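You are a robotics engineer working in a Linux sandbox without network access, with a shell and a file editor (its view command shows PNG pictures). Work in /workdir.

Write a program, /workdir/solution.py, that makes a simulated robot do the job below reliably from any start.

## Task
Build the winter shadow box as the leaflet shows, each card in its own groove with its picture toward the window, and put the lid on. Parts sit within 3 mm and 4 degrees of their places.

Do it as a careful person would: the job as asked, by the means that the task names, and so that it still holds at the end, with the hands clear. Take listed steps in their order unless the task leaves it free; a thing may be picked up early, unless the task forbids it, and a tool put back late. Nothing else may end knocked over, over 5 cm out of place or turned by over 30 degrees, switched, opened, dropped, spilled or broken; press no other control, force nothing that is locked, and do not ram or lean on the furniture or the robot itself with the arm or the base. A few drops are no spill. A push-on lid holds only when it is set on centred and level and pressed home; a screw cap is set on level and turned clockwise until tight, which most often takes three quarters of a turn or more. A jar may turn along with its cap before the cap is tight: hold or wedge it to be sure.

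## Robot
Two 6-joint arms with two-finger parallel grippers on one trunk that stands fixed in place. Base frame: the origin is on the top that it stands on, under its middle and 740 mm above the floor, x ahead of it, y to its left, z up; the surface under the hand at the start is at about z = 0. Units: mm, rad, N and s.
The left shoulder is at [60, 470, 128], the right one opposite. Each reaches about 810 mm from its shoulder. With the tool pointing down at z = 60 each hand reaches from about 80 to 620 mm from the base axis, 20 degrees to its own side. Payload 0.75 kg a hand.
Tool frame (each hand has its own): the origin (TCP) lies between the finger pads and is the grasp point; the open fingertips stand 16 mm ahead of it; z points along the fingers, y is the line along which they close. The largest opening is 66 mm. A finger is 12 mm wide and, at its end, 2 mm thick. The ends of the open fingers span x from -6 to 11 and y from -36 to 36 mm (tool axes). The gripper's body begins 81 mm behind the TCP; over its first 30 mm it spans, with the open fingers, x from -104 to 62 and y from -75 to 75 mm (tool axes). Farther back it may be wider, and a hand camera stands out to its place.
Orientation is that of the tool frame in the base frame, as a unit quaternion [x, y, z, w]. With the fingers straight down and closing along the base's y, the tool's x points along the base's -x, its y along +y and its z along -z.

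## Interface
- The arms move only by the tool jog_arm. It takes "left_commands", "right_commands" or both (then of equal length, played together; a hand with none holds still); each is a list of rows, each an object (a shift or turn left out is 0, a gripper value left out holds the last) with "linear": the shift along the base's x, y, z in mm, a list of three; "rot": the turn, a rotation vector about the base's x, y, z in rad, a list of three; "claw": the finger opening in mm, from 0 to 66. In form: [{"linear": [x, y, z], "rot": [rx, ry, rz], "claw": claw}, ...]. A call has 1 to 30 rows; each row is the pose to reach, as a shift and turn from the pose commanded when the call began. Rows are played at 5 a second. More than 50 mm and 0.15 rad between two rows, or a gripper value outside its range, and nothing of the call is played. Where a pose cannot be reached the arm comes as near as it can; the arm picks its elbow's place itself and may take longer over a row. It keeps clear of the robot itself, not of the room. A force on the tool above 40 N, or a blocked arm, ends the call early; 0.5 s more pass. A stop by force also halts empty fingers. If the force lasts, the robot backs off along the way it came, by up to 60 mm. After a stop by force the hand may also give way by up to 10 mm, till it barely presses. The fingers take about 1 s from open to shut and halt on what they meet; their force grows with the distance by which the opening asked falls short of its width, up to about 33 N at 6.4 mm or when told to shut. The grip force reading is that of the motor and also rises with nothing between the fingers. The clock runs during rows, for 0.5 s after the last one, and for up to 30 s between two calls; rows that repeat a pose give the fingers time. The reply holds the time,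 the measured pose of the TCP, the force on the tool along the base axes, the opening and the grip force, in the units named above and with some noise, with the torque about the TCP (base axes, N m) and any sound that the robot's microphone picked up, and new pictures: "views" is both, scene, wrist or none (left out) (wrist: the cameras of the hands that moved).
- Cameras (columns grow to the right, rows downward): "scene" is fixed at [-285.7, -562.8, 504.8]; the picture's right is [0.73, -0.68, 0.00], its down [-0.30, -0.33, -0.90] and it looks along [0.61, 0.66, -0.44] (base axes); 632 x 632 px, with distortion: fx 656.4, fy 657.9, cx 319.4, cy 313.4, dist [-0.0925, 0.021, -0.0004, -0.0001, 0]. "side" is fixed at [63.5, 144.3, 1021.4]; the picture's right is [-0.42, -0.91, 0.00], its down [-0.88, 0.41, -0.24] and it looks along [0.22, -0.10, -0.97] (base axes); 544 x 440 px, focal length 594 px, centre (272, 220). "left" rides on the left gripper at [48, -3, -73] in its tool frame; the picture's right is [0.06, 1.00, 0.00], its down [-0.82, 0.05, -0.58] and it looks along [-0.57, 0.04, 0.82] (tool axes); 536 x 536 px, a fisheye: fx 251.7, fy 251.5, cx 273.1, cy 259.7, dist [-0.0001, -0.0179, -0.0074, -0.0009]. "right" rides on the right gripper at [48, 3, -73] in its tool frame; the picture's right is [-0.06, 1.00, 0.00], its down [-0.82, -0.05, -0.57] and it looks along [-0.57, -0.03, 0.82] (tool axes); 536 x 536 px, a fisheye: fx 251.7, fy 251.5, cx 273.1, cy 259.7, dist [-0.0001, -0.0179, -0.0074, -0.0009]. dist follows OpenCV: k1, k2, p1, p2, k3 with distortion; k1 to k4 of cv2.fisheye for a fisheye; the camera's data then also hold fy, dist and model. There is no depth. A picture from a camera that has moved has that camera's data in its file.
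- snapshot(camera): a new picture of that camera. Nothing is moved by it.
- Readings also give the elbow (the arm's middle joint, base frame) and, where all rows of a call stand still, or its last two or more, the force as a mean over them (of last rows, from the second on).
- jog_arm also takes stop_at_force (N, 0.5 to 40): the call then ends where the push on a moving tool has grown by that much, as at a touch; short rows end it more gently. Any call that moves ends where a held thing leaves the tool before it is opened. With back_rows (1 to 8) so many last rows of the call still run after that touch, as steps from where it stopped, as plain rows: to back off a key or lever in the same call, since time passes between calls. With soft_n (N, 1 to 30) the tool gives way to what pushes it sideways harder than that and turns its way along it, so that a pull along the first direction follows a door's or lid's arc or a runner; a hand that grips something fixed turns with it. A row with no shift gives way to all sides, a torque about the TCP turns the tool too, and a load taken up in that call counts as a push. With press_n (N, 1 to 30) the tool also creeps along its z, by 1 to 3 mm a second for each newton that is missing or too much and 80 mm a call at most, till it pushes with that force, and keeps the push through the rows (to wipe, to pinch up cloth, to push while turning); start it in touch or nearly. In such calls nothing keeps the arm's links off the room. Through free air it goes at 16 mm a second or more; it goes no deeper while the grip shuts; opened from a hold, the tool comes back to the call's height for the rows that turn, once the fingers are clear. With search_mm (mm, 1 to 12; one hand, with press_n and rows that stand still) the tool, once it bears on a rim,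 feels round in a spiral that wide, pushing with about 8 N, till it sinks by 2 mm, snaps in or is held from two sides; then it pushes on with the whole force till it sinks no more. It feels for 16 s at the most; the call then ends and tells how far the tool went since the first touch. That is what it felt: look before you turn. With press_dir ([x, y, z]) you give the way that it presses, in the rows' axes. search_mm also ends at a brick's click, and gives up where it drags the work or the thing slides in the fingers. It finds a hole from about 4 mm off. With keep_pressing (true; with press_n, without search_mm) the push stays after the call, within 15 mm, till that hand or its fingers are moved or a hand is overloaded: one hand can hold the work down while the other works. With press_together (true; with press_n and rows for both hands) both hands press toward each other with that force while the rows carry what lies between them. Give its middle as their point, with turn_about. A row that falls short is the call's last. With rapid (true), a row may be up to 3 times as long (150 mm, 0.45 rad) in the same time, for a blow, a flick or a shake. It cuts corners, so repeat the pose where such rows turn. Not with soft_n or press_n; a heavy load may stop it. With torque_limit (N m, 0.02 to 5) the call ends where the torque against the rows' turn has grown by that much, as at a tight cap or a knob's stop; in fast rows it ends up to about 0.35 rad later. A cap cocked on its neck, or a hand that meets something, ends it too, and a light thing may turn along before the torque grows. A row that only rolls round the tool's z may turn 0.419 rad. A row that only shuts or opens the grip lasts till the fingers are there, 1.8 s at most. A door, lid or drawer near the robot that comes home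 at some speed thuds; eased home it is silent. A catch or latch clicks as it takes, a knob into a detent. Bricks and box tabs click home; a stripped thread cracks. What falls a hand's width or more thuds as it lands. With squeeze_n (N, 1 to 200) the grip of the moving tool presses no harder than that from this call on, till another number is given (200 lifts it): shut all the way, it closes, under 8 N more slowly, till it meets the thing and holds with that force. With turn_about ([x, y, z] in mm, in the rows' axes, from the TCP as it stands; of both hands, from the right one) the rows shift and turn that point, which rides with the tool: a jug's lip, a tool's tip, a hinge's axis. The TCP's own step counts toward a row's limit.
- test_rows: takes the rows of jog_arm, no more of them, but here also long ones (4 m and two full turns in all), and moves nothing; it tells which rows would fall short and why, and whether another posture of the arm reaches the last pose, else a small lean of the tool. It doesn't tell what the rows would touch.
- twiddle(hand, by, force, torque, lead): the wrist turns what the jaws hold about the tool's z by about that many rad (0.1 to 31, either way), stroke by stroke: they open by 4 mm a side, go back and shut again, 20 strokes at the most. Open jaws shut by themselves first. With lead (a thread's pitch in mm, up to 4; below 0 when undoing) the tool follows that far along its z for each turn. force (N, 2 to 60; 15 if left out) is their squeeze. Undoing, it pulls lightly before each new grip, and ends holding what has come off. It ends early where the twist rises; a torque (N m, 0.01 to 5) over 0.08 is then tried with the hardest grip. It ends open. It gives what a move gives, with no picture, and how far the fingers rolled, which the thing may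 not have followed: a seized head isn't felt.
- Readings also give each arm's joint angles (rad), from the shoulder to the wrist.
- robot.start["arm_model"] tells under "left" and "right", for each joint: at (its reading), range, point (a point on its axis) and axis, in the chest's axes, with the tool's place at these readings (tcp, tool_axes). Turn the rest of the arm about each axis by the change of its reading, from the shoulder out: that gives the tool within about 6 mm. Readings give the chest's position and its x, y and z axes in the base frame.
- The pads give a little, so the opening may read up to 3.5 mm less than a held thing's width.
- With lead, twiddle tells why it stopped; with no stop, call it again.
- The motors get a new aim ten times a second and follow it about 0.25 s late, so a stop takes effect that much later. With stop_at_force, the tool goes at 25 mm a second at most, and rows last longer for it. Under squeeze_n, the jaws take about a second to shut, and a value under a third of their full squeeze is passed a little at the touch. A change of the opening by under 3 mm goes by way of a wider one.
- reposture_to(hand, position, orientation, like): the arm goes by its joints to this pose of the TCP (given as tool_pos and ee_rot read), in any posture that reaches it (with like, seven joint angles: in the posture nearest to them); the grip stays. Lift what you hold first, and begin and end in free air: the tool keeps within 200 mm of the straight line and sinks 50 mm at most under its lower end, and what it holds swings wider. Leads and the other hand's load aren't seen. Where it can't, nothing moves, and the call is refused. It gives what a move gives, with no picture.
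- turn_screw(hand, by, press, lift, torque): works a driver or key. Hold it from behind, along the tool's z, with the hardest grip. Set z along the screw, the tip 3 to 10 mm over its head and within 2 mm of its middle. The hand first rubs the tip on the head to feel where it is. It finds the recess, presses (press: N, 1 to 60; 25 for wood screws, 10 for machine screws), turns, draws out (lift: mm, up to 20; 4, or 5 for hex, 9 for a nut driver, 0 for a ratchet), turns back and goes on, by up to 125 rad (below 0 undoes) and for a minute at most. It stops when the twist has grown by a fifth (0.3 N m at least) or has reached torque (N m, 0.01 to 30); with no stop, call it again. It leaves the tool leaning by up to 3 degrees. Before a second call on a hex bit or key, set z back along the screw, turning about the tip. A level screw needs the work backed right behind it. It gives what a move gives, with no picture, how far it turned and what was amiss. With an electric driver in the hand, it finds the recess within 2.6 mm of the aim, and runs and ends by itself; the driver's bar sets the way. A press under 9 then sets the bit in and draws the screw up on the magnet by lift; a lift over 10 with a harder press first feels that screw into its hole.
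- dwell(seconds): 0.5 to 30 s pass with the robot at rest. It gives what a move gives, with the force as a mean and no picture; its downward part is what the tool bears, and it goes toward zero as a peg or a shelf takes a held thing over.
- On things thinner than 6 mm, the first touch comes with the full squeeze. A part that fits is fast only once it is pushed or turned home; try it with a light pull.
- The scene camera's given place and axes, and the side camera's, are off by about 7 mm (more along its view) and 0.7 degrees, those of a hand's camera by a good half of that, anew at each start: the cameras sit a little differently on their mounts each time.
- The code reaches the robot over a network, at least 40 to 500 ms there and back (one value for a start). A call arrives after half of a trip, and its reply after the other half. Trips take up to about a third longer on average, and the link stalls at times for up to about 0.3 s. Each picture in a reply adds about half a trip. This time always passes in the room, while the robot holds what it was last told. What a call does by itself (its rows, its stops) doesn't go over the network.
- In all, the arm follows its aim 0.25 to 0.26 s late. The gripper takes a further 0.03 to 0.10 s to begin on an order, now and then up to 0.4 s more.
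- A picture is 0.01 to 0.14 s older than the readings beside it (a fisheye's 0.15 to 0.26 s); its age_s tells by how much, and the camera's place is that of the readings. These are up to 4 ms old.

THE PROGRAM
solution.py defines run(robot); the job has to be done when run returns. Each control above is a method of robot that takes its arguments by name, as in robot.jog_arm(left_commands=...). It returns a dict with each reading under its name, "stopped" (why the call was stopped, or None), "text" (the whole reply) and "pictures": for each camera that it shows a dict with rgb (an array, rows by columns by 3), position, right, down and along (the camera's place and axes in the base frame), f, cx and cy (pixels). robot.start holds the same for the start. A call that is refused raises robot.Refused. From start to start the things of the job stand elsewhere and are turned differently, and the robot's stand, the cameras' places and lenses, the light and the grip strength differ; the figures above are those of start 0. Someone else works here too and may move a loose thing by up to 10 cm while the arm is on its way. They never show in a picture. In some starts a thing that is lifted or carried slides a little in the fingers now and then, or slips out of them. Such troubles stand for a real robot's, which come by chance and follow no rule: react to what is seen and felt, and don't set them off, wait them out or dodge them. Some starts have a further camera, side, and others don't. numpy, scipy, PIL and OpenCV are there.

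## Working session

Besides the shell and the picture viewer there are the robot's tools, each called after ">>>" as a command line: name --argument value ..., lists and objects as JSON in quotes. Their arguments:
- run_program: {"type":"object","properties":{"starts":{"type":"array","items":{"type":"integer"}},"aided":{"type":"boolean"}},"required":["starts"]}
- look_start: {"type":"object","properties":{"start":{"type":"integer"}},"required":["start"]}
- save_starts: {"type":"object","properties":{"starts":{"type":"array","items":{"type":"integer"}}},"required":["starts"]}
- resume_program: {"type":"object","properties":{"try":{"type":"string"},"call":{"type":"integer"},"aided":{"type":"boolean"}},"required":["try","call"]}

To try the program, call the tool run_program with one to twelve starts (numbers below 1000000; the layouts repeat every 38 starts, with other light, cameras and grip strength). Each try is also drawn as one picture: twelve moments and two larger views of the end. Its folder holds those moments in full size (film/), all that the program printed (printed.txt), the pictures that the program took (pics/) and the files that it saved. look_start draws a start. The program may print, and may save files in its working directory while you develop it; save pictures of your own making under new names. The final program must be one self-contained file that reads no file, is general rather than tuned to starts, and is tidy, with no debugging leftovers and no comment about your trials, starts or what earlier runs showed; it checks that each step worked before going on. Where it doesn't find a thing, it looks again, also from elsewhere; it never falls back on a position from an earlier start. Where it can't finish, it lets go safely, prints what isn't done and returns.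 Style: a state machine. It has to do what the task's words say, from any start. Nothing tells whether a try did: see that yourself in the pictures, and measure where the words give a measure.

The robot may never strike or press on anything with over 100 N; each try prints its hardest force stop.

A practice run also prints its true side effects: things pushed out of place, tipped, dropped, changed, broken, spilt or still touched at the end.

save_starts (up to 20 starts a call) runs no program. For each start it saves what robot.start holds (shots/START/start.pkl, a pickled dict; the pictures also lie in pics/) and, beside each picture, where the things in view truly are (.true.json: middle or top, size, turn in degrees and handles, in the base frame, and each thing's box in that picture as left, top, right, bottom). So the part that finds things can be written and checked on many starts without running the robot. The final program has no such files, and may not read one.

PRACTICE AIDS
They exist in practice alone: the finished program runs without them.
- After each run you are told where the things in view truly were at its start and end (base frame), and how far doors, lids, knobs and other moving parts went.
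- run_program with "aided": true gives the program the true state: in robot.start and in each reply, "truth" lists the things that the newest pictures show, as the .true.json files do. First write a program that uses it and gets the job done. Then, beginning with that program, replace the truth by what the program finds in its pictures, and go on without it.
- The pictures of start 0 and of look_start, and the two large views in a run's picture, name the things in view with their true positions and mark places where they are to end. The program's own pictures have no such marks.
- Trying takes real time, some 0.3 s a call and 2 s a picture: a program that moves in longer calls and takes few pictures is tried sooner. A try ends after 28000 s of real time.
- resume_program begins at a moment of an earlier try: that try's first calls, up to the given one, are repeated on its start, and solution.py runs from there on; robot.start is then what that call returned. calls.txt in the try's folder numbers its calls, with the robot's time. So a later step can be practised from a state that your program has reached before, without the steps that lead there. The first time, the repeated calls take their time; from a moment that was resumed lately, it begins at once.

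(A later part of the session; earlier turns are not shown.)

```bash
cd /workdir; cat > tools/summ2.py <<'E'
import json,glob,pickle,os
for s in range(38):
    th={}
    for f in glob.glob(f'shots/{s}/pics/*.true.json'):
        for t in json.load(open(f))['things']:
            th[(t['name'],tuple(t['centre']))]=t
    o=f'{s:2d} '
    def g(n): return [t for k,t in sorted(th.items(),key=lambda kv:kv[0][1][1]) if k[0]==n]
    for n in ['shadow box case','shadow box lid','slotted rack','leaflet']:
        for t in g(n):
            o+=f"{n.split()[-1]}({t['centre'][0]:.0f},{t['centre'][1]:.0f},{t['centre'][2]:.0f};{t['yaw']:.0f},t{t['tilt']}) "
    cs=[t for k,t in th.items() if 'card' in k[0]]
    cs.sort(key=lambda t:(t['name'].split()[0] in('mountain','arch','village','foil'),t['centre'][0]))
    o+=' '.join(t['name'][:3] for t in cs)+' '+str(set(t['yaw'] for t in cs))
    print(o)
E
python3 tools/summ2.py
python3 -c "
from PIL import Image
import pickle
for s in [0,2]:
  d=pickle.load(open(f'shots/{s}/start.pkl','rb'))['pictures']
  for c in d: Image.fromarray(d[c]['rgb']).resize((d[c]['rgb'].shape[1]*2,d[c]['rgb'].shape[0]*2),Image.LANCZOS).save(f'v/s{s}_{c}.png')
"
```

```text
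 0 case(263,97,67;82,t0) lid(179,-256,17;16,t0) rack(303,-89,10;-90,t0) rack(286,314,10;-82,t0) leaflet(558,18,131;-92,t0) sno sky tre for mou arc vil foi {-82.0, -90.0}
 1 case(293,112,67;172,t0) lid(338,-264,17;90,t0) rack(228,-76,10;-96,t0) rack(174,284,10;-80,t0) leaflet(565,126,131;-86,t0) sno sky tre for mou arc vil foi {-96.0, -80.0}
 2 case(254,87,67;-87,t0) lid(350,-259,17;-8,t0) rack(282,-87,10;-90,t0) rack(325,315,10;-120,t0) leaflet(555,26,131;-93,t0) sno sky tre for mou arc vil foi {-120.0, -90.0}
 3 case(399,145,67;21,t0) lid(335,-210,17;-105,t0) rack(291,-26,10;-90,t0) rack(237,346,10;-105,t0) leaflet(626,70,131;-90,t0) sno sky tre for mou arc vil foi {-90.0, -105.0}
 4 case(219,98,67;-93,t0) lid(334,-257,17;166,t0) rack(281,-83,10;-87,t0) rack(296,317,10;-120,t0) leaflet(559,91,131;-89,t0) sno sky tre for mou arc vil foi {-120.0, -87.0}
 5 case(215,97,67;24,t0) lid(81,-142,15;160,t0) rack(282,-78,10;-85,t0) rack(204,315,10;-113,t0) leaflet(556,9,131;-93,t0) sno sky tre for mou arc vil foi {-85.0, -113.0}
 6 case(393,146,67;-95,t0) lid(216,-111,17;13,t2) rack(308,356,10;-81,t0) sno sky tre for mou arc vil foi {-101.0, -81.0}
 7 case(411,141,67;103,t0) lid(293,-194,17;-46,t0) rack(232,299,10;-80,t0) sno sky tre for mou arc vil foi {-112.0, -80.0}
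 8 case(211,98,67;106,t0) lid(268,-260,17;-17,t0) rack(231,-94,10;-86,t0) rack(292,305,10;-102,t0) leaflet(556,171,131;-88,t0) sno sky tre for mou arc vil foi {-86.0, -102.0}
 9 case(199,93,67;-56,t0) lid(123,-255,16;-1,t1) rack(265,-94,10;-89,t0) rack(205,299,10;-74,t0) leaflet(581,84,131;-91,t0) sno sky tre for mou arc vil foi {-74.0, -89.0}
10 case(97,150,66;-37,t1) lid(446,-215,17;11,t0) rack(319,-7,10;-112,t0) rack(303,321,10;-70,t0) leaflet(580,161,131;-89,t0) sno sky tre for mou arc vil foi {-112.0, -70.0}
11 case(248,101,67;-144,t0) lid(266,-257,17;176,t0) rack(263,-81,10;-87,t0) rack(316,312,10;-76,t0) leaflet(560,98,131;-86,t0) sno sky tre for mou arc vil foi {-87.0, -76.0}
12 case(312,143,67;11,t0) lid(250,-201,17;93,t0) rack(219,-22,10;-91,t0) rack(324,341,10;-85,t0) leaflet(553,166,131;-91,t0) sno sky tre for mou arc vil foi {-85.0, -91.0}
13 case(163,87,66;-12,t1) lid(482,-252,16;152,t1) rack(257,-97,10;-82,t0) rack(348,275,10;-130,t0) leaflet(571,86,131;-90,t0) sno sky tre for mou arc vil foi {-130.0, -82.0}
14 case(380,144,67;130,t0) lid(338,-189,17;-179,t0) rack(332,-37,10;-90,t0) rack(236,354,10;-67,t0) leaflet(609,110,131;-93,t0) sno sky tre for mou arc vil foi {-67.0, -90.0}
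15 case(174,96,66;-175,t1) lid(330,-262,17;-167,t0) rack(202,-89,10;-77,t0) rack(189,301,10;-89,t0) leaflet(561,120,131;-86,t0) sno sky tre for mou arc vil foi {-77.0, -89.0}
16 case(219,270,67;-11,t0) lid(280,-127,17;-176,t0) rack(265,450,10;-72,t0) leaflet(526,-510,131;-90,t0) leaflet(519,276,131;-88,t0) sno sky tre for mou arc vil foi {-72.0, -59.0}
17 case(191,138,66;-4,t1) lid(171,-146,17;-18,t0) rack(212,302,10;-82,t0) sno sky tre for mou arc vil foi {-91.0, -82.0}
18 case(359,134,67;100,t0) lid(379,-209,17;12,t0) rack(324,-45,10;-90,t0) rack(317,354,10;-69,t0) leaflet(550,208,131;-91,t0) sno sky tre for mou arc vil foi {-69.0, -90.0}
19 case(159,95,66;138,t1) lid(162,-247,17;-4,t2) sno sky tre for mou arc vil foi {-88.0, -102.0}
20 case(304,115,67;12,t0) lid(394,-258,17;88,t0) rack(216,-73,10;-115,t0) rack(203,307,10;-70,t0) leaflet(565,-17,131;-90,t0) sno sky tre for mou arc vil foi {-70.0, -115.0}
21 case(164,121,66;-171,t1) lid(323,-250,17;-97,t0) rack(260,-65,10;-103,t0) rack(210,312,10;-115,t0) leaflet(558,107,131;-90,t0) sno sky tre for mou arc vil foi {-103.0, -115.0}
22 case(272,93,67;-173,t0) lid(391,-267,17;1,t0) rack(215,-100,10;-85,t0) rack(271,311,10;-56,t0) leaflet(567,60,131;-92,t0) sno sky tre for mou arc vil foi {-56.0, -85.0}
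23 case(291,142,67;-72,t0) lid(421,-184,17;-13,t0) rack(237,-39,10;-89,t0) rack(289,365,10;-83,t0) leaflet(567,174,131;-91,t0) sno sky tre for mou arc vil foi {-83.0, -89.0}
24 case(87,138,65;173,t0) lid(370,-250,17;2,t0) rack(370,-67,10;-72,t0) rack(330,144,10;-60,t0) leaflet(576,95,131;-90,t0) sno sky tre for mou arc vil foi {-72.0, -60.0}
25 case(267,175,66;176,t1) lid(406,-227,17;-179,t0) rack(416,-38,10;-99,t0) rack(324,352,10;-111,t0) leaflet(633,150,131;-90,t0) sno sky tre for mou arc vil foi {-111.0, -99.0}
26 case(346,195,67;19,t0) lid(233,-166,17;-7,t0) rack(243,407,10;-127,t0) sno sky tre for mou arc vil foi {-127.0, -81.0}
27 case(285,89,67;-74,t0) lid(243,-275,17;176,t0) rack(282,-87,10;-90,t0) rack(276,313,10;-97,t0) leaflet(581,41,131;-90,t0) sno sky tre for mou arc vil foi {-90.0, -97.0}
28 case(238,172,67;-10,t0) lid(292,-204,17;-73,t0) rack(259,370,10;-112,t0) leaflet(576,-610,131;-90,t0) sno sky tre for mou arc vil foi {-112.0, -78.0}
29 case(190,136,66;-155,t1) lid(333,-218,17;-3,t0) rack(284,-65,10;-97,t0) rack(413,217,10;-108,t0) leaflet(625,151,131;-91,t0) sno sky tre for mou arc vil foi {-108.0, -97.0}
30 case(242,79,67;-88,t0) lid(229,-255,17;11,t0) rack(270,-95,10;-88,t0) rack(318,299,10;-83,t0) leaflet(555,96,131;-93,t0) sno sky tre for mou arc vil foi {-88.0, -83.0}
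31 case(308,98,67;-56,t0) lid(93,-161,15;-8,t0) rack(282,-87,10;-90,t0) rack(307,323,10;-61,t0) leaflet(561,-7,131;-87,t0) sno sky tre for mou arc vil foi {-61.0, -90.0}
32 case(332,91,67;-171,t0) lid(175,-270,17;9,t0) rack(268,-90,10;-89,t0) rack(348,302,10;-118,t0) leaflet(567,75,131;-89,t0) sno sky tre for mou arc vil foi {-118.0, -89.0}
33 case(237,91,67;-82,t0) lid(310,-257,17;176,t0) sno sky tre for mou arc vil foi {-95.0, -114.0}
34 case(232,98,67;-59,t0) lid(79,-214,15;97,t0) rack(268,-85,10;-93,t0) rack(275,315,10;-121,t0) leaflet(560,129,131;-88,t0) sno sky tre for mou arc vil foi {-93.0, -121.0}
35 case(363,188,67;3,t0) lid(200,-153,17;17,t1) rack(287,396,10;-89,t0) sno sky tre for mou arc vil foi {-98.0, -89.0}
36 case(258,79,66;-179,t1) lid(226,-267,17;10,t0) rack(390,-82,10;-74,t0) rack(227,288,10;-81,t0) leaflet(629,81,131;-89,t0) sno sky tre for mou arc vil foi {-74.0, -81.0}
37 case(267,96,67;-106,t0) lid(438,-249,17;-7,t0) rack(281,-83,10;-93,t0) rack(284,306,10;-57,t0) leaflet(565,119,131;-90,t0) sno sky tre for mou arc vil foi {-93.0, -57.0}
```

View /workdir/v/s0_scene.png

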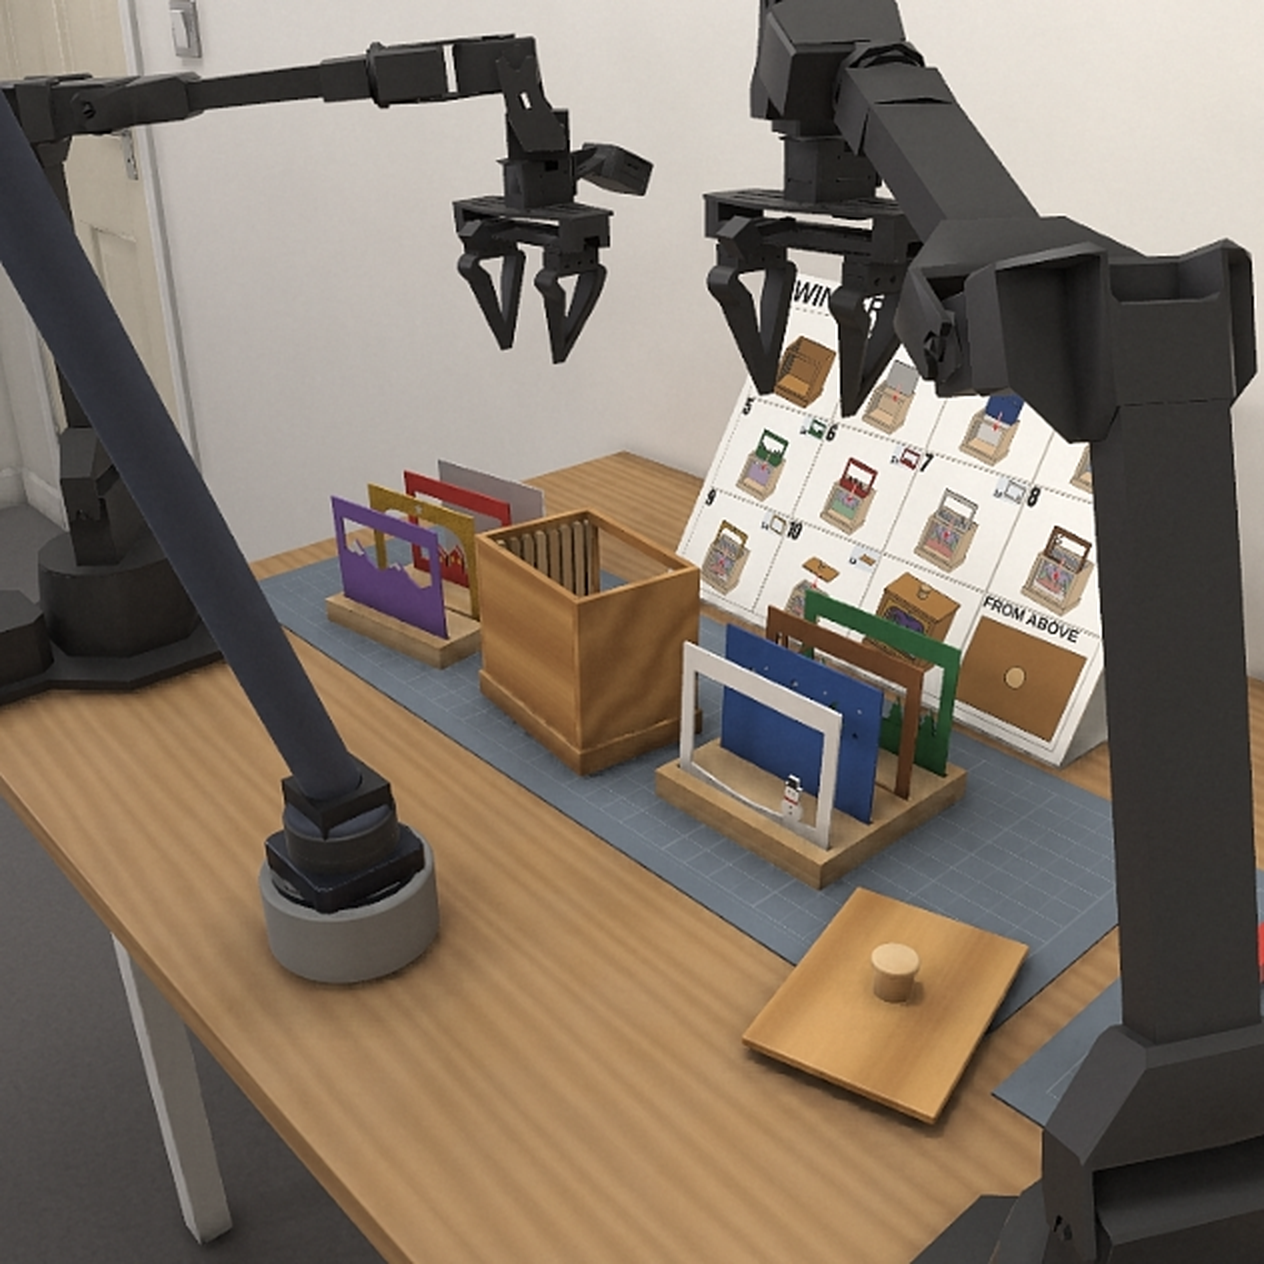

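View /workdir/v/s0_side.png

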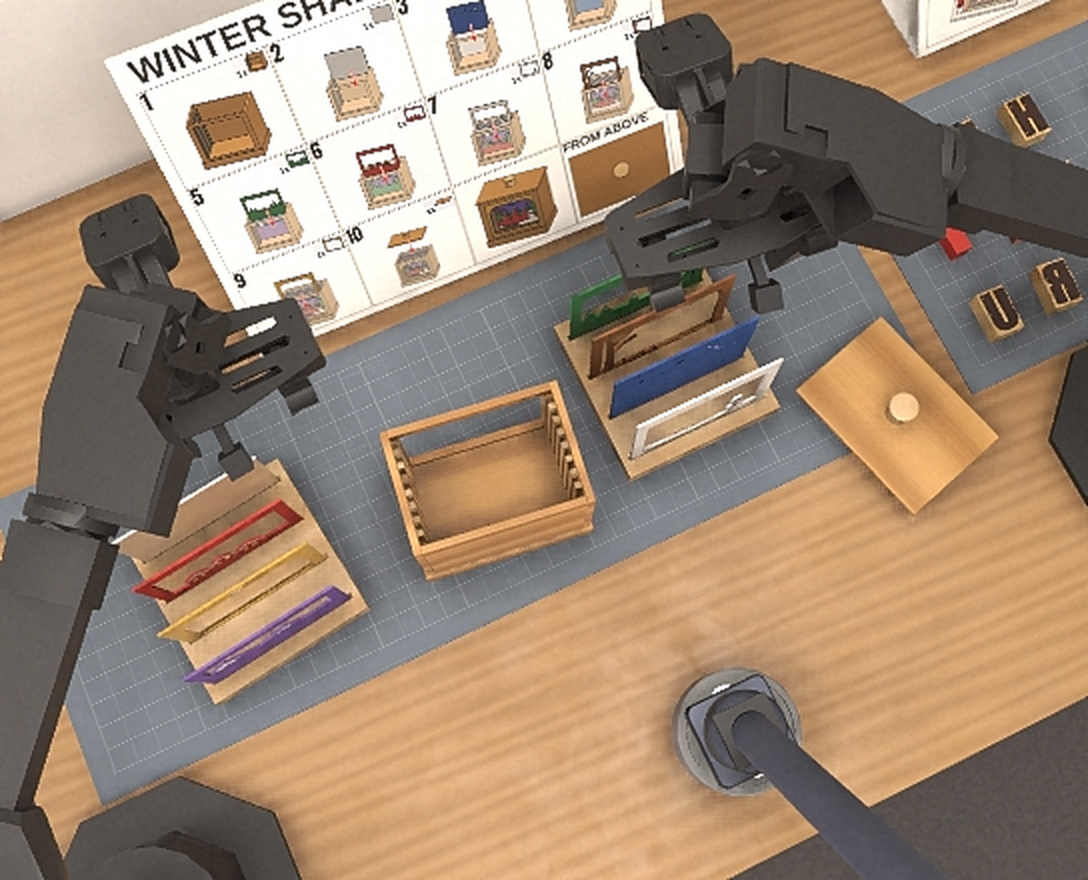

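```bash
cd /workdir; cat > tools/mont.py <<'E'
import pickle,sys,numpy as np,cv2
from PIL import Image
def mont(ims,cols,size=None):
    if size: ims=[cv2.resize(i,size,interpolation=cv2.INTER_AREA) for i in ims]
    h=max(i.shape[0] for i in ims);w=max(i.shape[1] for i in ims)
    rows=(len(ims)+cols-1)//cols
    M=np.zeros((rows*h,cols*w,3),np.uint8)
    for k,i in enumerate(ims): M[k//cols*h:k//cols*h+i.shape[0],k%cols*w:k%cols*w+i.shape[1]]=i
    return M
if __name__=='__main__':
    cam=sys.argv[1]; out=sys.argv[2]; cols=int(sys.argv[3]); ims=[]
    for s in sys.argv[4:]:
        d=pickle.load(open(f'shots/{s}/start.pkl','rb'))['pictures']
        if cam not in d: continue
        i=d[cam]['rgb'].copy(); cv2.putText(i,s,(5,30),0,1,(255,0,0),2); ims.append(i)
    Image.fromarray(mont(ims,cols)).save(out)
E
python3 tools/mont.py side v/m1.png 3 6 7 16 17 19 26 28 33 35; python3 tools/mont.py scene v/m2.png 3 6 7 16 17 19 26 28 33 35
```

```text
(no output)
```

View /workdir/v/m1.png

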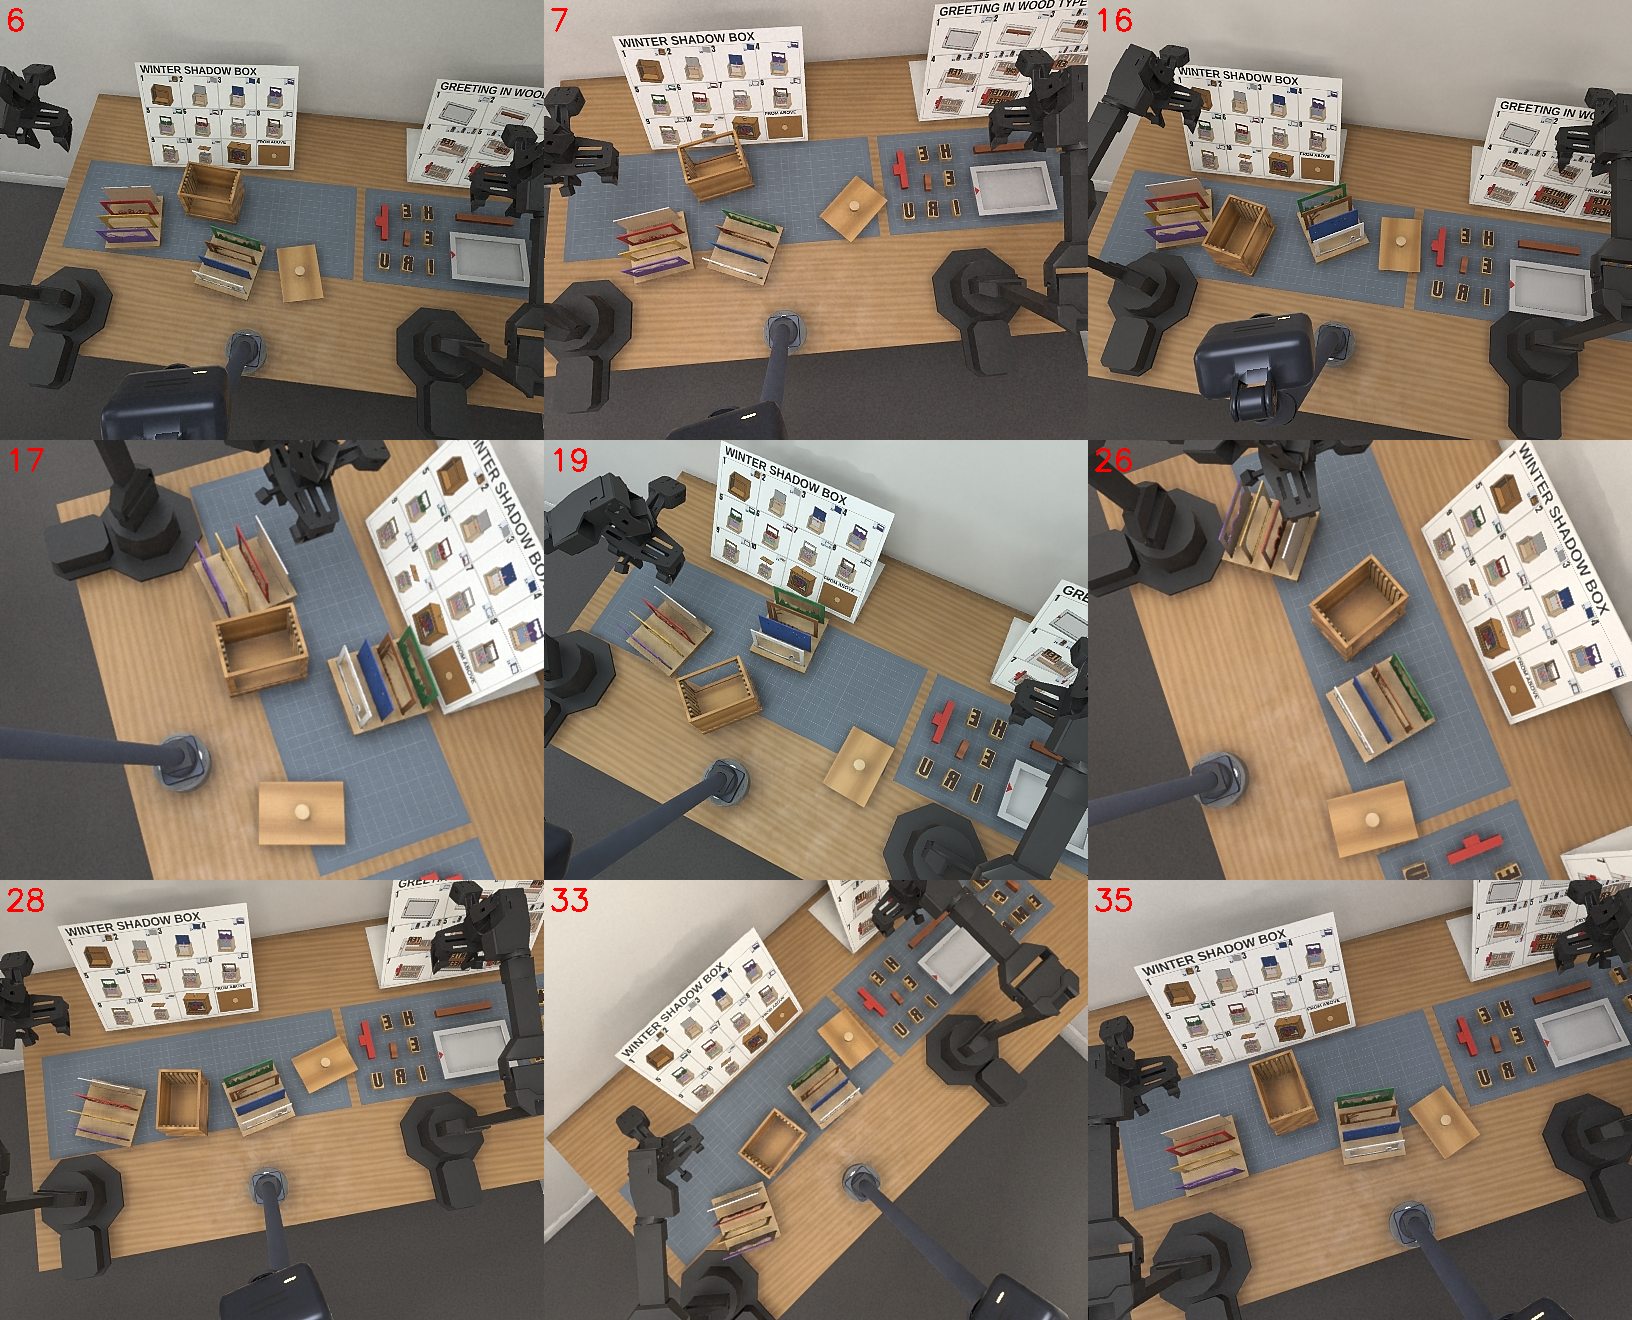

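View /workdir/v/m2.png

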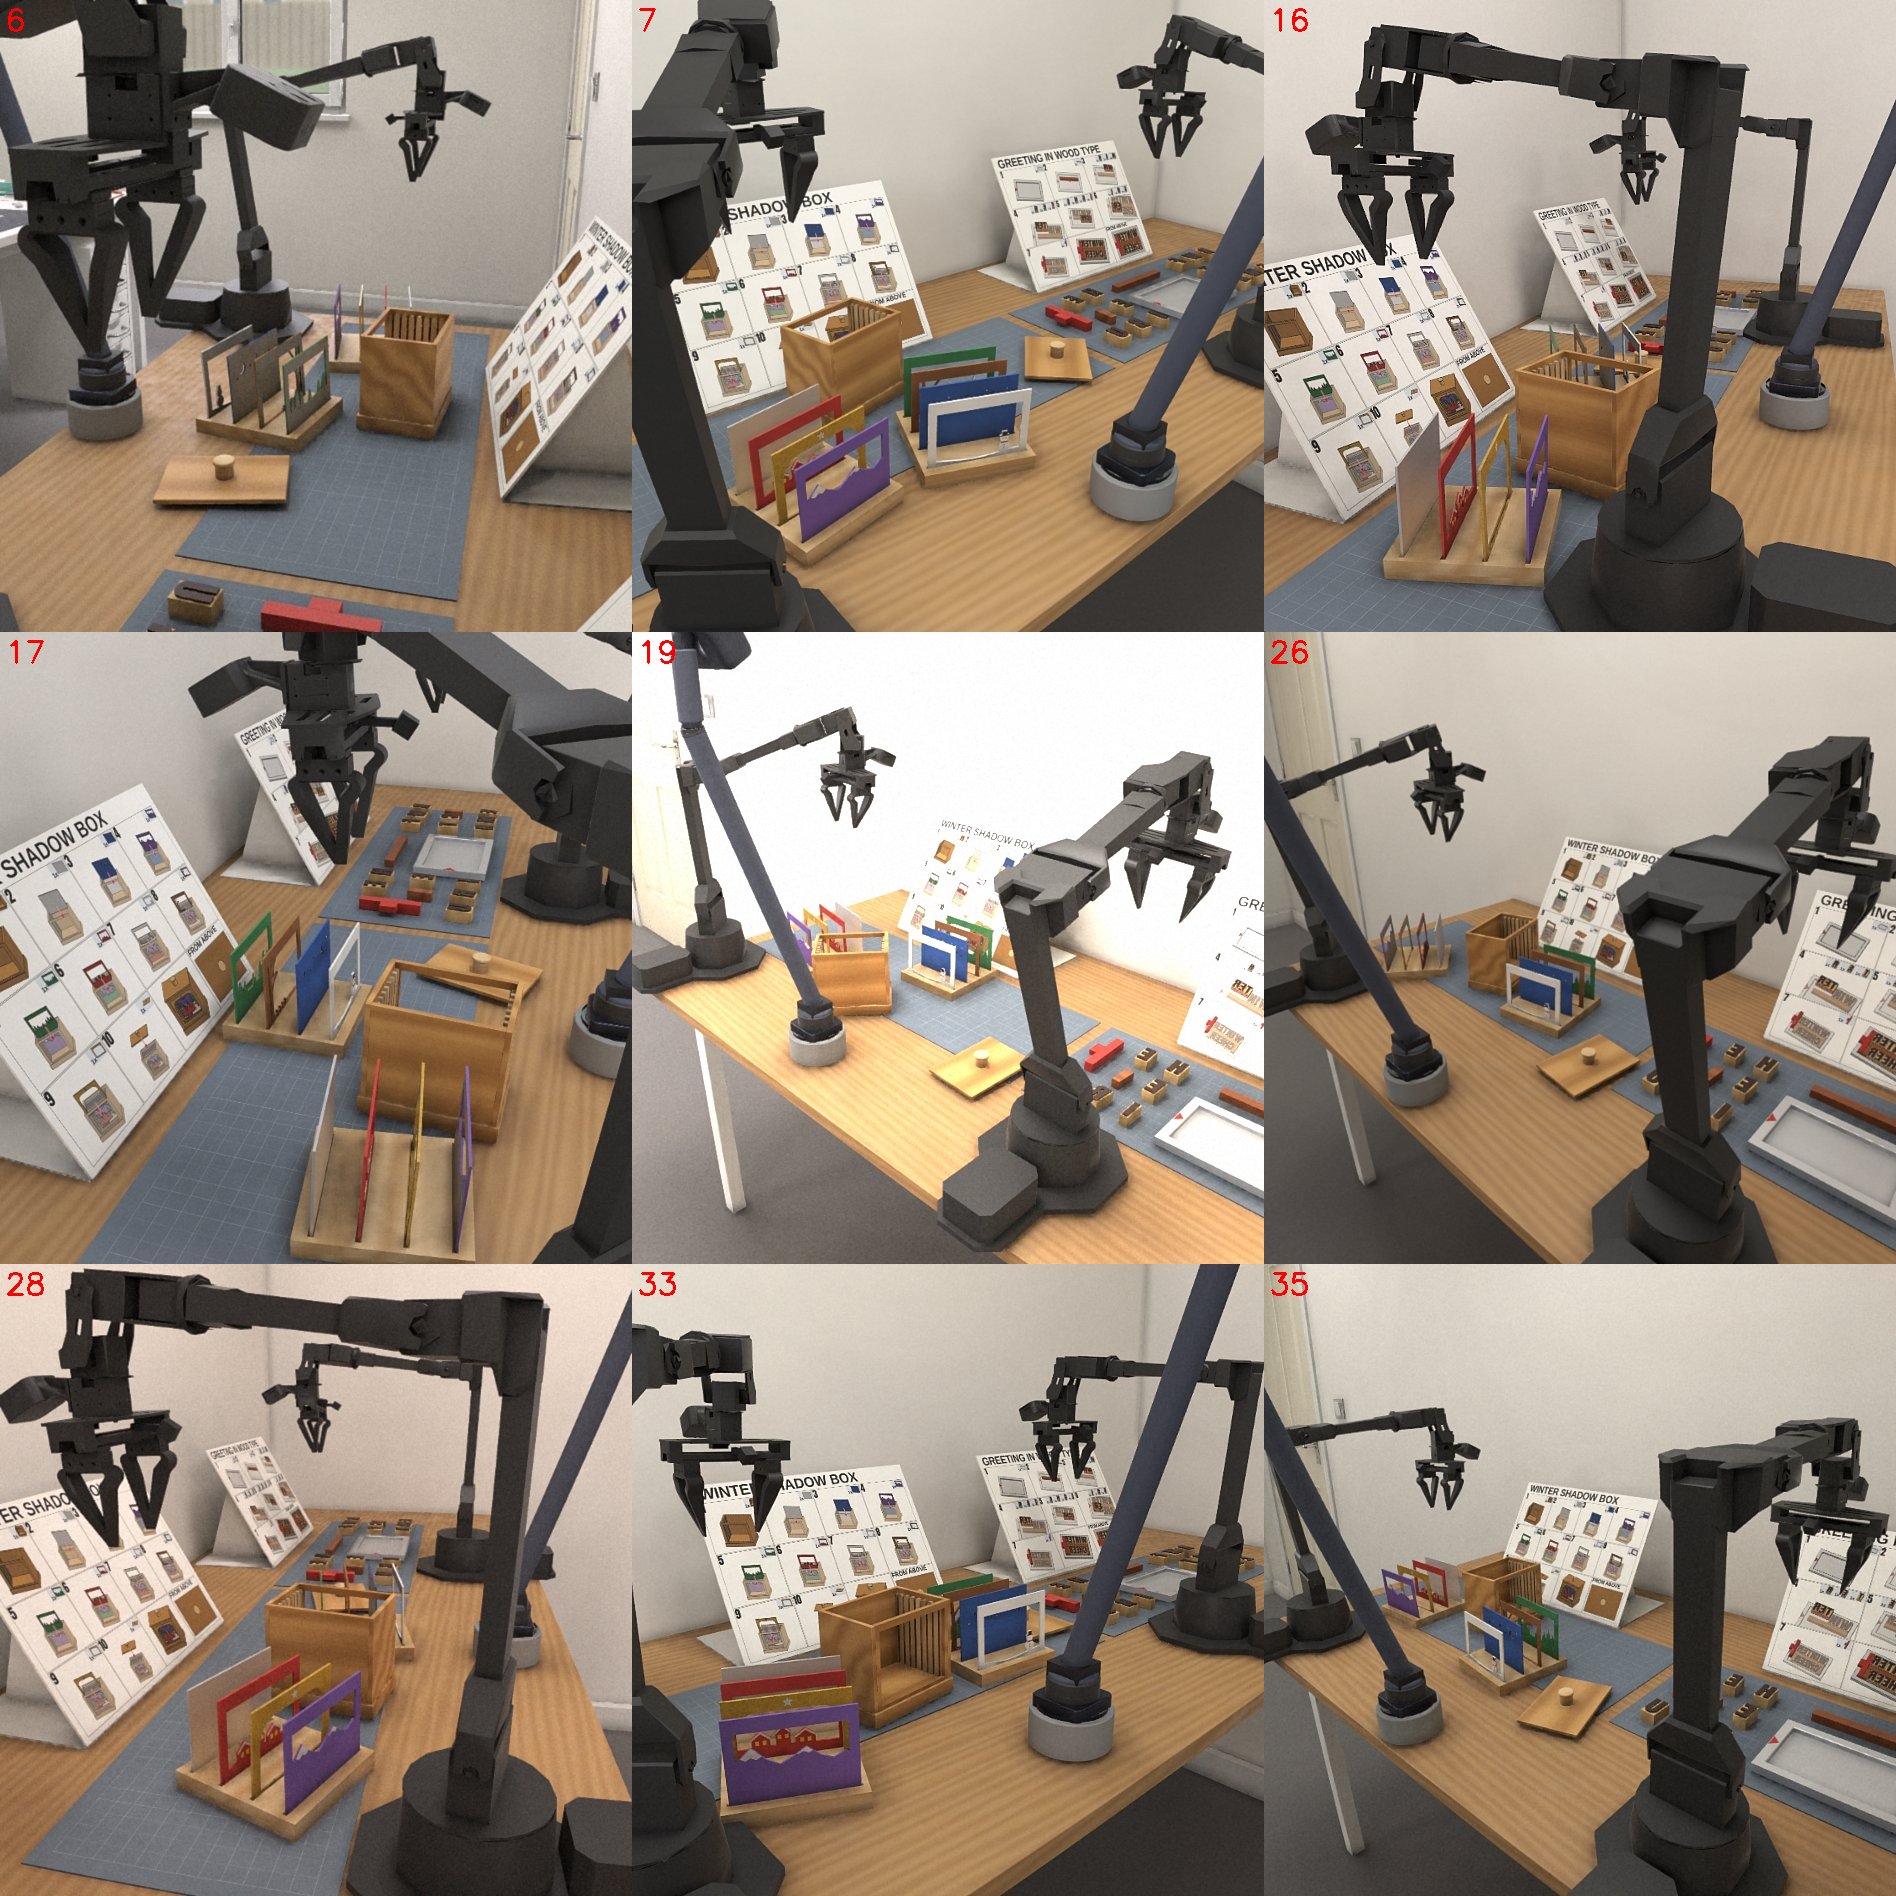

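>>> look_start --start 2

```text
t: 0.0
left_tool_pos: [350.2, 229.1, 249.3]
left_ee_rot: [0.001, 1.0, 0.004, -0.005]
left_force: [0.9, 0.0, -0.1]
left_wrist_torque: [0.01, -0.04, 0.01]
left_width: 66.0
left_grasp_force: 0.0
left_joint angles: [0.693, 0.072, 0.0, 1.412, 0.0, 1.672, 0.691]
left_elbow: [122.0, 417.8, 422.8]
right_tool_pos: [350.0, -58.1, 248.2]
right_ee_rot: [-0.001, 1.0, -0.005, -0.003]
right_force: [0.3, 0.9, 0.5]
right_wrist_torque: [-0.04, 0.01, -0.02]
right_width: 66.0
right_grasp_force: 0.1
right_joint angles: [0.958, 0.66, 0.0, 0.503, 0.0, 1.993, 0.955]
right_elbow: [192.9, -281.0, 329.1]
chest position: [0.1, -0.1, 127.9]
chest axes: [[1.0, 0.0, 0.0], [0.0, 1.0, 0.0], [0.0, 0.0, 1.0]]
pictures: runs/003_start2/pics/000_scene.png, runs/003_start2/pics/000_right.png, runs/003_start2/pics/000_left.png, runs/003_start2/pics/000_side.png
```

```bash
cd /workdir; ls -R start2 2>/dev/null; ls; python3 - <<'E'
import pickle,numpy as np
np.set_printoptions(suppress=True,precision=2,linewidth=200)
for s in range(38):
    d=pickle.load(open(f'shots/{s}/start.pkl','rb'))
    p=d['pictures']
    print(s,'side',p['side']['position'],p['side']['along'],round(p['side']['f']),p['side']['rgb'].shape[:2],'| L f',p['left']['f'],p['left']['cx'],p['left']['cy'],p['left']['dist'],'R',p['right']['f'],p['right']['cx'],p['right']['cy'], d['left_ee_rot'])
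E
```

```text
pics
runs
shots
start0
tools
v
0 side [  63.5  144.3 1021.4] [ 0.22 -0.1  -0.97] 594 (440, 544) | L f 251.7 273.1 259.7 [-0.   -0.02 -0.01 -0.  ] R 251.7 273.1 259.7 [0.001, 1.0, 0.004, -0.004]
1 side [-106.4  379.6 1334.5] [ 0.24 -0.26 -0.93] 604 (440, 544) | L f 251.7 273.1 259.7 [-0.   -0.02 -0.01 -0.  ] R 251.7 273.1 259.7 [0.0, 1.0, 0.004, -0.003]
2 side [ -44.3  -21.  1059.6] [ 0.28  0.06 -0.96] 604 (440, 544) | L f 251.7 273.1 259.7 [-0.   -0.02 -0.01 -0.  ] R 251.7 273.1 259.7 [0.001, 1.0, 0.004, -0.005]
3 side [  91.4  108.9 1058.1] [ 0.18 -0.02 -0.98] 555 (440, 544) | L f 251.7 273.1 259.7 [-0.   -0.02 -0.01 -0.  ] R 251.7 273.1 259.7 [0.0, 1.0, 0.003, -0.004]
4 side [-302.1 -502.1  690.5] [ 0.57  0.58 -0.58] 604 (440, 544) | L f 251.7 273.1 259.7 [-0.   -0.02 -0.01 -0.  ] R 251.7 273.1 259.7 [0.001, 1.0, 0.003, -0.004]
5 side [-21.6 282.6 963.9] [ 0.23 -0.25 -0.94] 503 (440, 544) | L f 251.7 273.1 259.7 [-0.   -0.02 -0.01 -0.  ] R 251.7 273.1 259.7 [0.0, 1.0, 0.004, -0.004]
6 side [-105.2  -77.1 1087.7] [ 0.4   0.05 -0.91] 416 (440, 544) | L f 251.7 273.1 259.7 [-0.   -0.02 -0.01 -0.  ] R 251.7 273.1 259.7 [0.0, 1.0, 0.001, -0.004]
7 side [ -35.2  -71.1 1077.5] [ 0.27 -0.02 -0.96] 433 (440, 544) | L f 251.7 273.1 259.7 [-0.   -0.02 -0.01 -0.  ] R 251.7 273.1 259.7 [0.0, 1.0, 0.003, -0.003]
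8 side [ -18.5  -26.7 1049. ] [ 0.23  0.08 -0.97] 484 (440, 544) | L f 251.7 273.1 259.7 [-0.   -0.02 -0.01 -0.  ] R 251.7 273.1 259.7 [0.001, 1.0, 0.003, -0.003]
9 side [  35.  -104.7 1002.5] [ 0.19  0.17 -0.97] 473 (440, 544) | L f 251.7 273.1 259.7 [-0.   -0.02 -0.01 -0.  ] R 251.7 273.1 259.7 [0.0, 1.0, 0.005, -0.004]
10 side [-223.9   61.3 1441.2] [ 0.29  0.01 -0.96] 604 (440, 544) | L f 251.7 273.1 259.7 [-0.   -0.02 -0.01 -0.  ] R 251.7 273.1 259.7 [0.0, 1.0, 0.003, -0.003]
11 side [-142.8 -681.  1106.2] [ 0.29  0.55 -0.79] 604 (440, 544) | L f 251.7 273.1 259.7 [-0.   -0.02 -0.01 -0.  ] R 251.7 273.1 259.7 [0.0, 1.0, 0.005, -0.004]
12 side [-668.8 2415.5 1221.5] [ 0.33 -0.86 -0.39] 604 (440, 544) | L f 251.7 273.1 259.7 [-0.   -0.02 -0.01 -0.  ] R 251.7 273.1 259.7 [0.0, 1.0, 0.003, -0.004]
13 side [  -6.1 -236.6 1088.3] [ 0.27  0.23 -0.94] 547 (440, 544) | L f 251.7 273.1 259.7 [-0.   -0.02 -0.01 -0.  ] R 251.7 273.1 259.7 [0.0, 1.0, 0.003, -0.004]
14 side [-148.4  140.9 1329.4] [ 0.35 -0.01 -0.94] 604 (440, 544) | L f 251.7 273.1 259.7 [-0.   -0.02 -0.01 -0.  ] R 251.7 273.1 259.7 [0.0, 1.0, 0.003, -0.003]
15 side [-154.7  -89.2 1027.4] [ 0.34  0.15 -0.93] 514 (440, 544) | L f 251.7 273.1 259.7 [-0.   -0.02 -0.01 -0.  ] R 251.7 273.1 259.7 [0.001, 1.0, 0.003, -0.003]
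16 side [-164.5  -90.4 1116.2] [ 0.41  0.06 -0.91] 454 (440, 544) | L f 251.7 273.1 259.7 [-0.   -0.02 -0.01 -0.  ] R 251.7 273.1 259.7 [0.001, 1.0, 0.003, -0.003]
17 side [ 100.9 -186.3 1097.4] [ 0.09  0.28 -0.96] 604 (440, 544) | L f 251.7 273.1 259.7 [-0.   -0.02 -0.01 -0.  ] R 251.7 273.1 259.7 [0.0, 1.0, 0.003, -0.003]
18 side [-671.1 1855.1  998.9] [ 0.44 -0.81 -0.38] 604 (440, 544) | L f 251.7 273.1 259.7 [-0.   -0.02 -0.01 -0.  ] R 251.7 273.1 259.7 [0.001, 1.0, 0.005, -0.004]
19 side [  18.7 -209.  1070.7] [ 0.3   0.15 -0.94] 463 (440, 544) | L f 251.7 273.1 259.7 [-0.   -0.02 -0.01 -0.  ] R 251.7 273.1 259.7 [0.0, 1.0, 0.003, -0.002]
20 side [-297.6  -44.  1376.4] [ 0.38  0.05 -0.92] 604 (440, 544) | L f 251.7 273.1 259.7 [-0.   -0.02 -0.01 -0.  ] R 251.7 273.1 259.7 [0.0, 1.0, 0.003, -0.003]
21 side [ -16.8 -157.5 1052.1] [ 0.27  0.21 -0.94] 574 (440, 544) | L f 251.7 273.1 259.7 [-0.   -0.02 -0.01 -0.  ] R 251.7 273.1 259.7 [0.0, 1.0, 0.004, -0.003]
22 side [  40.8  252.9 1095.7] [ 0.15 -0.23 -0.96] 600 (440, 544) | L f 251.7 273.1 259.7 [-0.   -0.02 -0.01 -0.  ] R 251.7 273.1 259.7 [-0.001, 1.0, 0.005, -0.003]
23 side [-111.8   58.1 1435.8] [ 0.26  0.02 -0.97] 604 (440, 544) | L f 251.7 273.1 259.7 [-0.   -0.02 -0.01 -0.  ] R 251.7 273.1 259.7 [0.0, 1.0, 0.004, -0.002]
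24 side [-152.1  187.2 1392.6] [ 0.26 -0.07 -0.96] 604 (440, 544) | L f 251.7 273.1 259.7 [-0.   -0.02 -0.01 -0.  ] R 251.7 273.1 259.7 [-0.001, 1.0, 0.003, -0.003]
25 side [ 172.5 -388.3 1349.6] [ 0.07  0.34 -0.94] 604 (440, 544) | L f 251.7 273.1 259.7 [-0.   -0.02 -0.01 -0.  ] R 251.7 273.1 259.7 [0.0, 1.0, 0.003, -0.003]
26 side [ 242.7  -62.6 1152.3] [ 0.06  0.15 -0.99] 604 (440, 544) | L f 251.7 273.1 259.7 [-0.   -0.02 -0.01 -0.  ] R 251.7 273.1 259.7 [0.001, 1.0, 0.002, -0.004]
27 side [  16.6 -190.4 1001.8] [ 0.25  0.23 -0.94] 565 (440, 544) | L f 251.7 273.1 259.7 [-0.   -0.02 -0.01 -0.  ] R 251.7 273.1 259.7 [0.0, 1.0, 0.004, -0.003]
28 side [  12.7   -5.4 1133. ] [ 0.19 -0.03 -0.98] 434 (440, 544) | L f 251.7 273.1 259.7 [-0.   -0.02 -0.01 -0.  ] R 251.7 273.1 259.7 [0.001, 1.0, 0.003, -0.005]
29 side [  64.9  -88.8 1067.9] [ 0.18  0.22 -0.96] 525 (440, 544) | L f 251.7 273.1 259.7 [-0.   -0.02 -0.01 -0.  ] R 251.7 273.1 259.7 [0.0, 1.0, 0.004, -0.003]
30 side [   7.1  187.6 1004.7] [ 0.26 -0.17 -0.95] 604 (440, 544) | L f 251.7 273.1 259.7 [-0.   -0.02 -0.01 -0.  ] R 251.7 273.1 259.7 [0.0, 1.0, 0.002, -0.002]
31 side [ 253.7  287.5 1013.7] [ 0.03 -0.22 -0.98] 496 (440, 544) | L f 251.7 273.1 259.7 [-0.   -0.02 -0.01 -0.  ] R 251.7 273.1 259.7 [0.0, 1.0, 0.005, -0.003]
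32 side [ -79.   274.3 1337.3] [ 0.27 -0.21 -0.94] 604 (440, 544) | L f 251.7 273.1 259.7 [-0.   -0.02 -0.01 -0.  ] R 251.7 273.1 259.7 [0.001, 1.0, 0.005, -0.004]
33 side [ 161.8   19.9 1113.2] [ 0.08 -0.08 -0.99] 399 (440, 544) | L f 251.7 273.1 259.7 [-0.   -0.02 -0.01 -0.  ] R 251.7 273.1 259.7 [0.0, 1.0, 0.004, -0.003]
34 side [  63.8  -18.9 1026.8] [ 0.15  0.1  -0.98] 474 (440, 544) | L f 251.7 273.1 259.7 [-0.   -0.02 -0.01 -0.  ] R 251.7 273.1 259.7 [0.0, 1.0, 0.003, -0.004]
35 side [  35.1  115.7 1126.1] [ 0.25 -0.08 -0.96] 477 (440, 544) | L f 251.7 273.1 259.7 [-0.   -0.02 -0.01 -0.  ] R 251.7 273.1 259.7 [0.0, 1.0, 0.002, -0.004]
36 side [ 122.5    4.4 1023.5] [ 0.18  0.09 -0.98] 536 (440, 544) | L f 251.7 273.1 259.7 [-0.   -0.02 -0.01 -0.  ] R 251.7 273.1 259.7 [-0.001, 1.0, 0.003, -0.004]
37 side [  42.6   75.6 1102.3] [ 0.2   0.01 -0.98] 589 (440, 544) | L f 251.7 273.1 259.7 [-0.   -0.02 -0.01 -0.  ] R 251.7 273.1 259.7 [0.0, 1.0, 0.004, -0.004]
```

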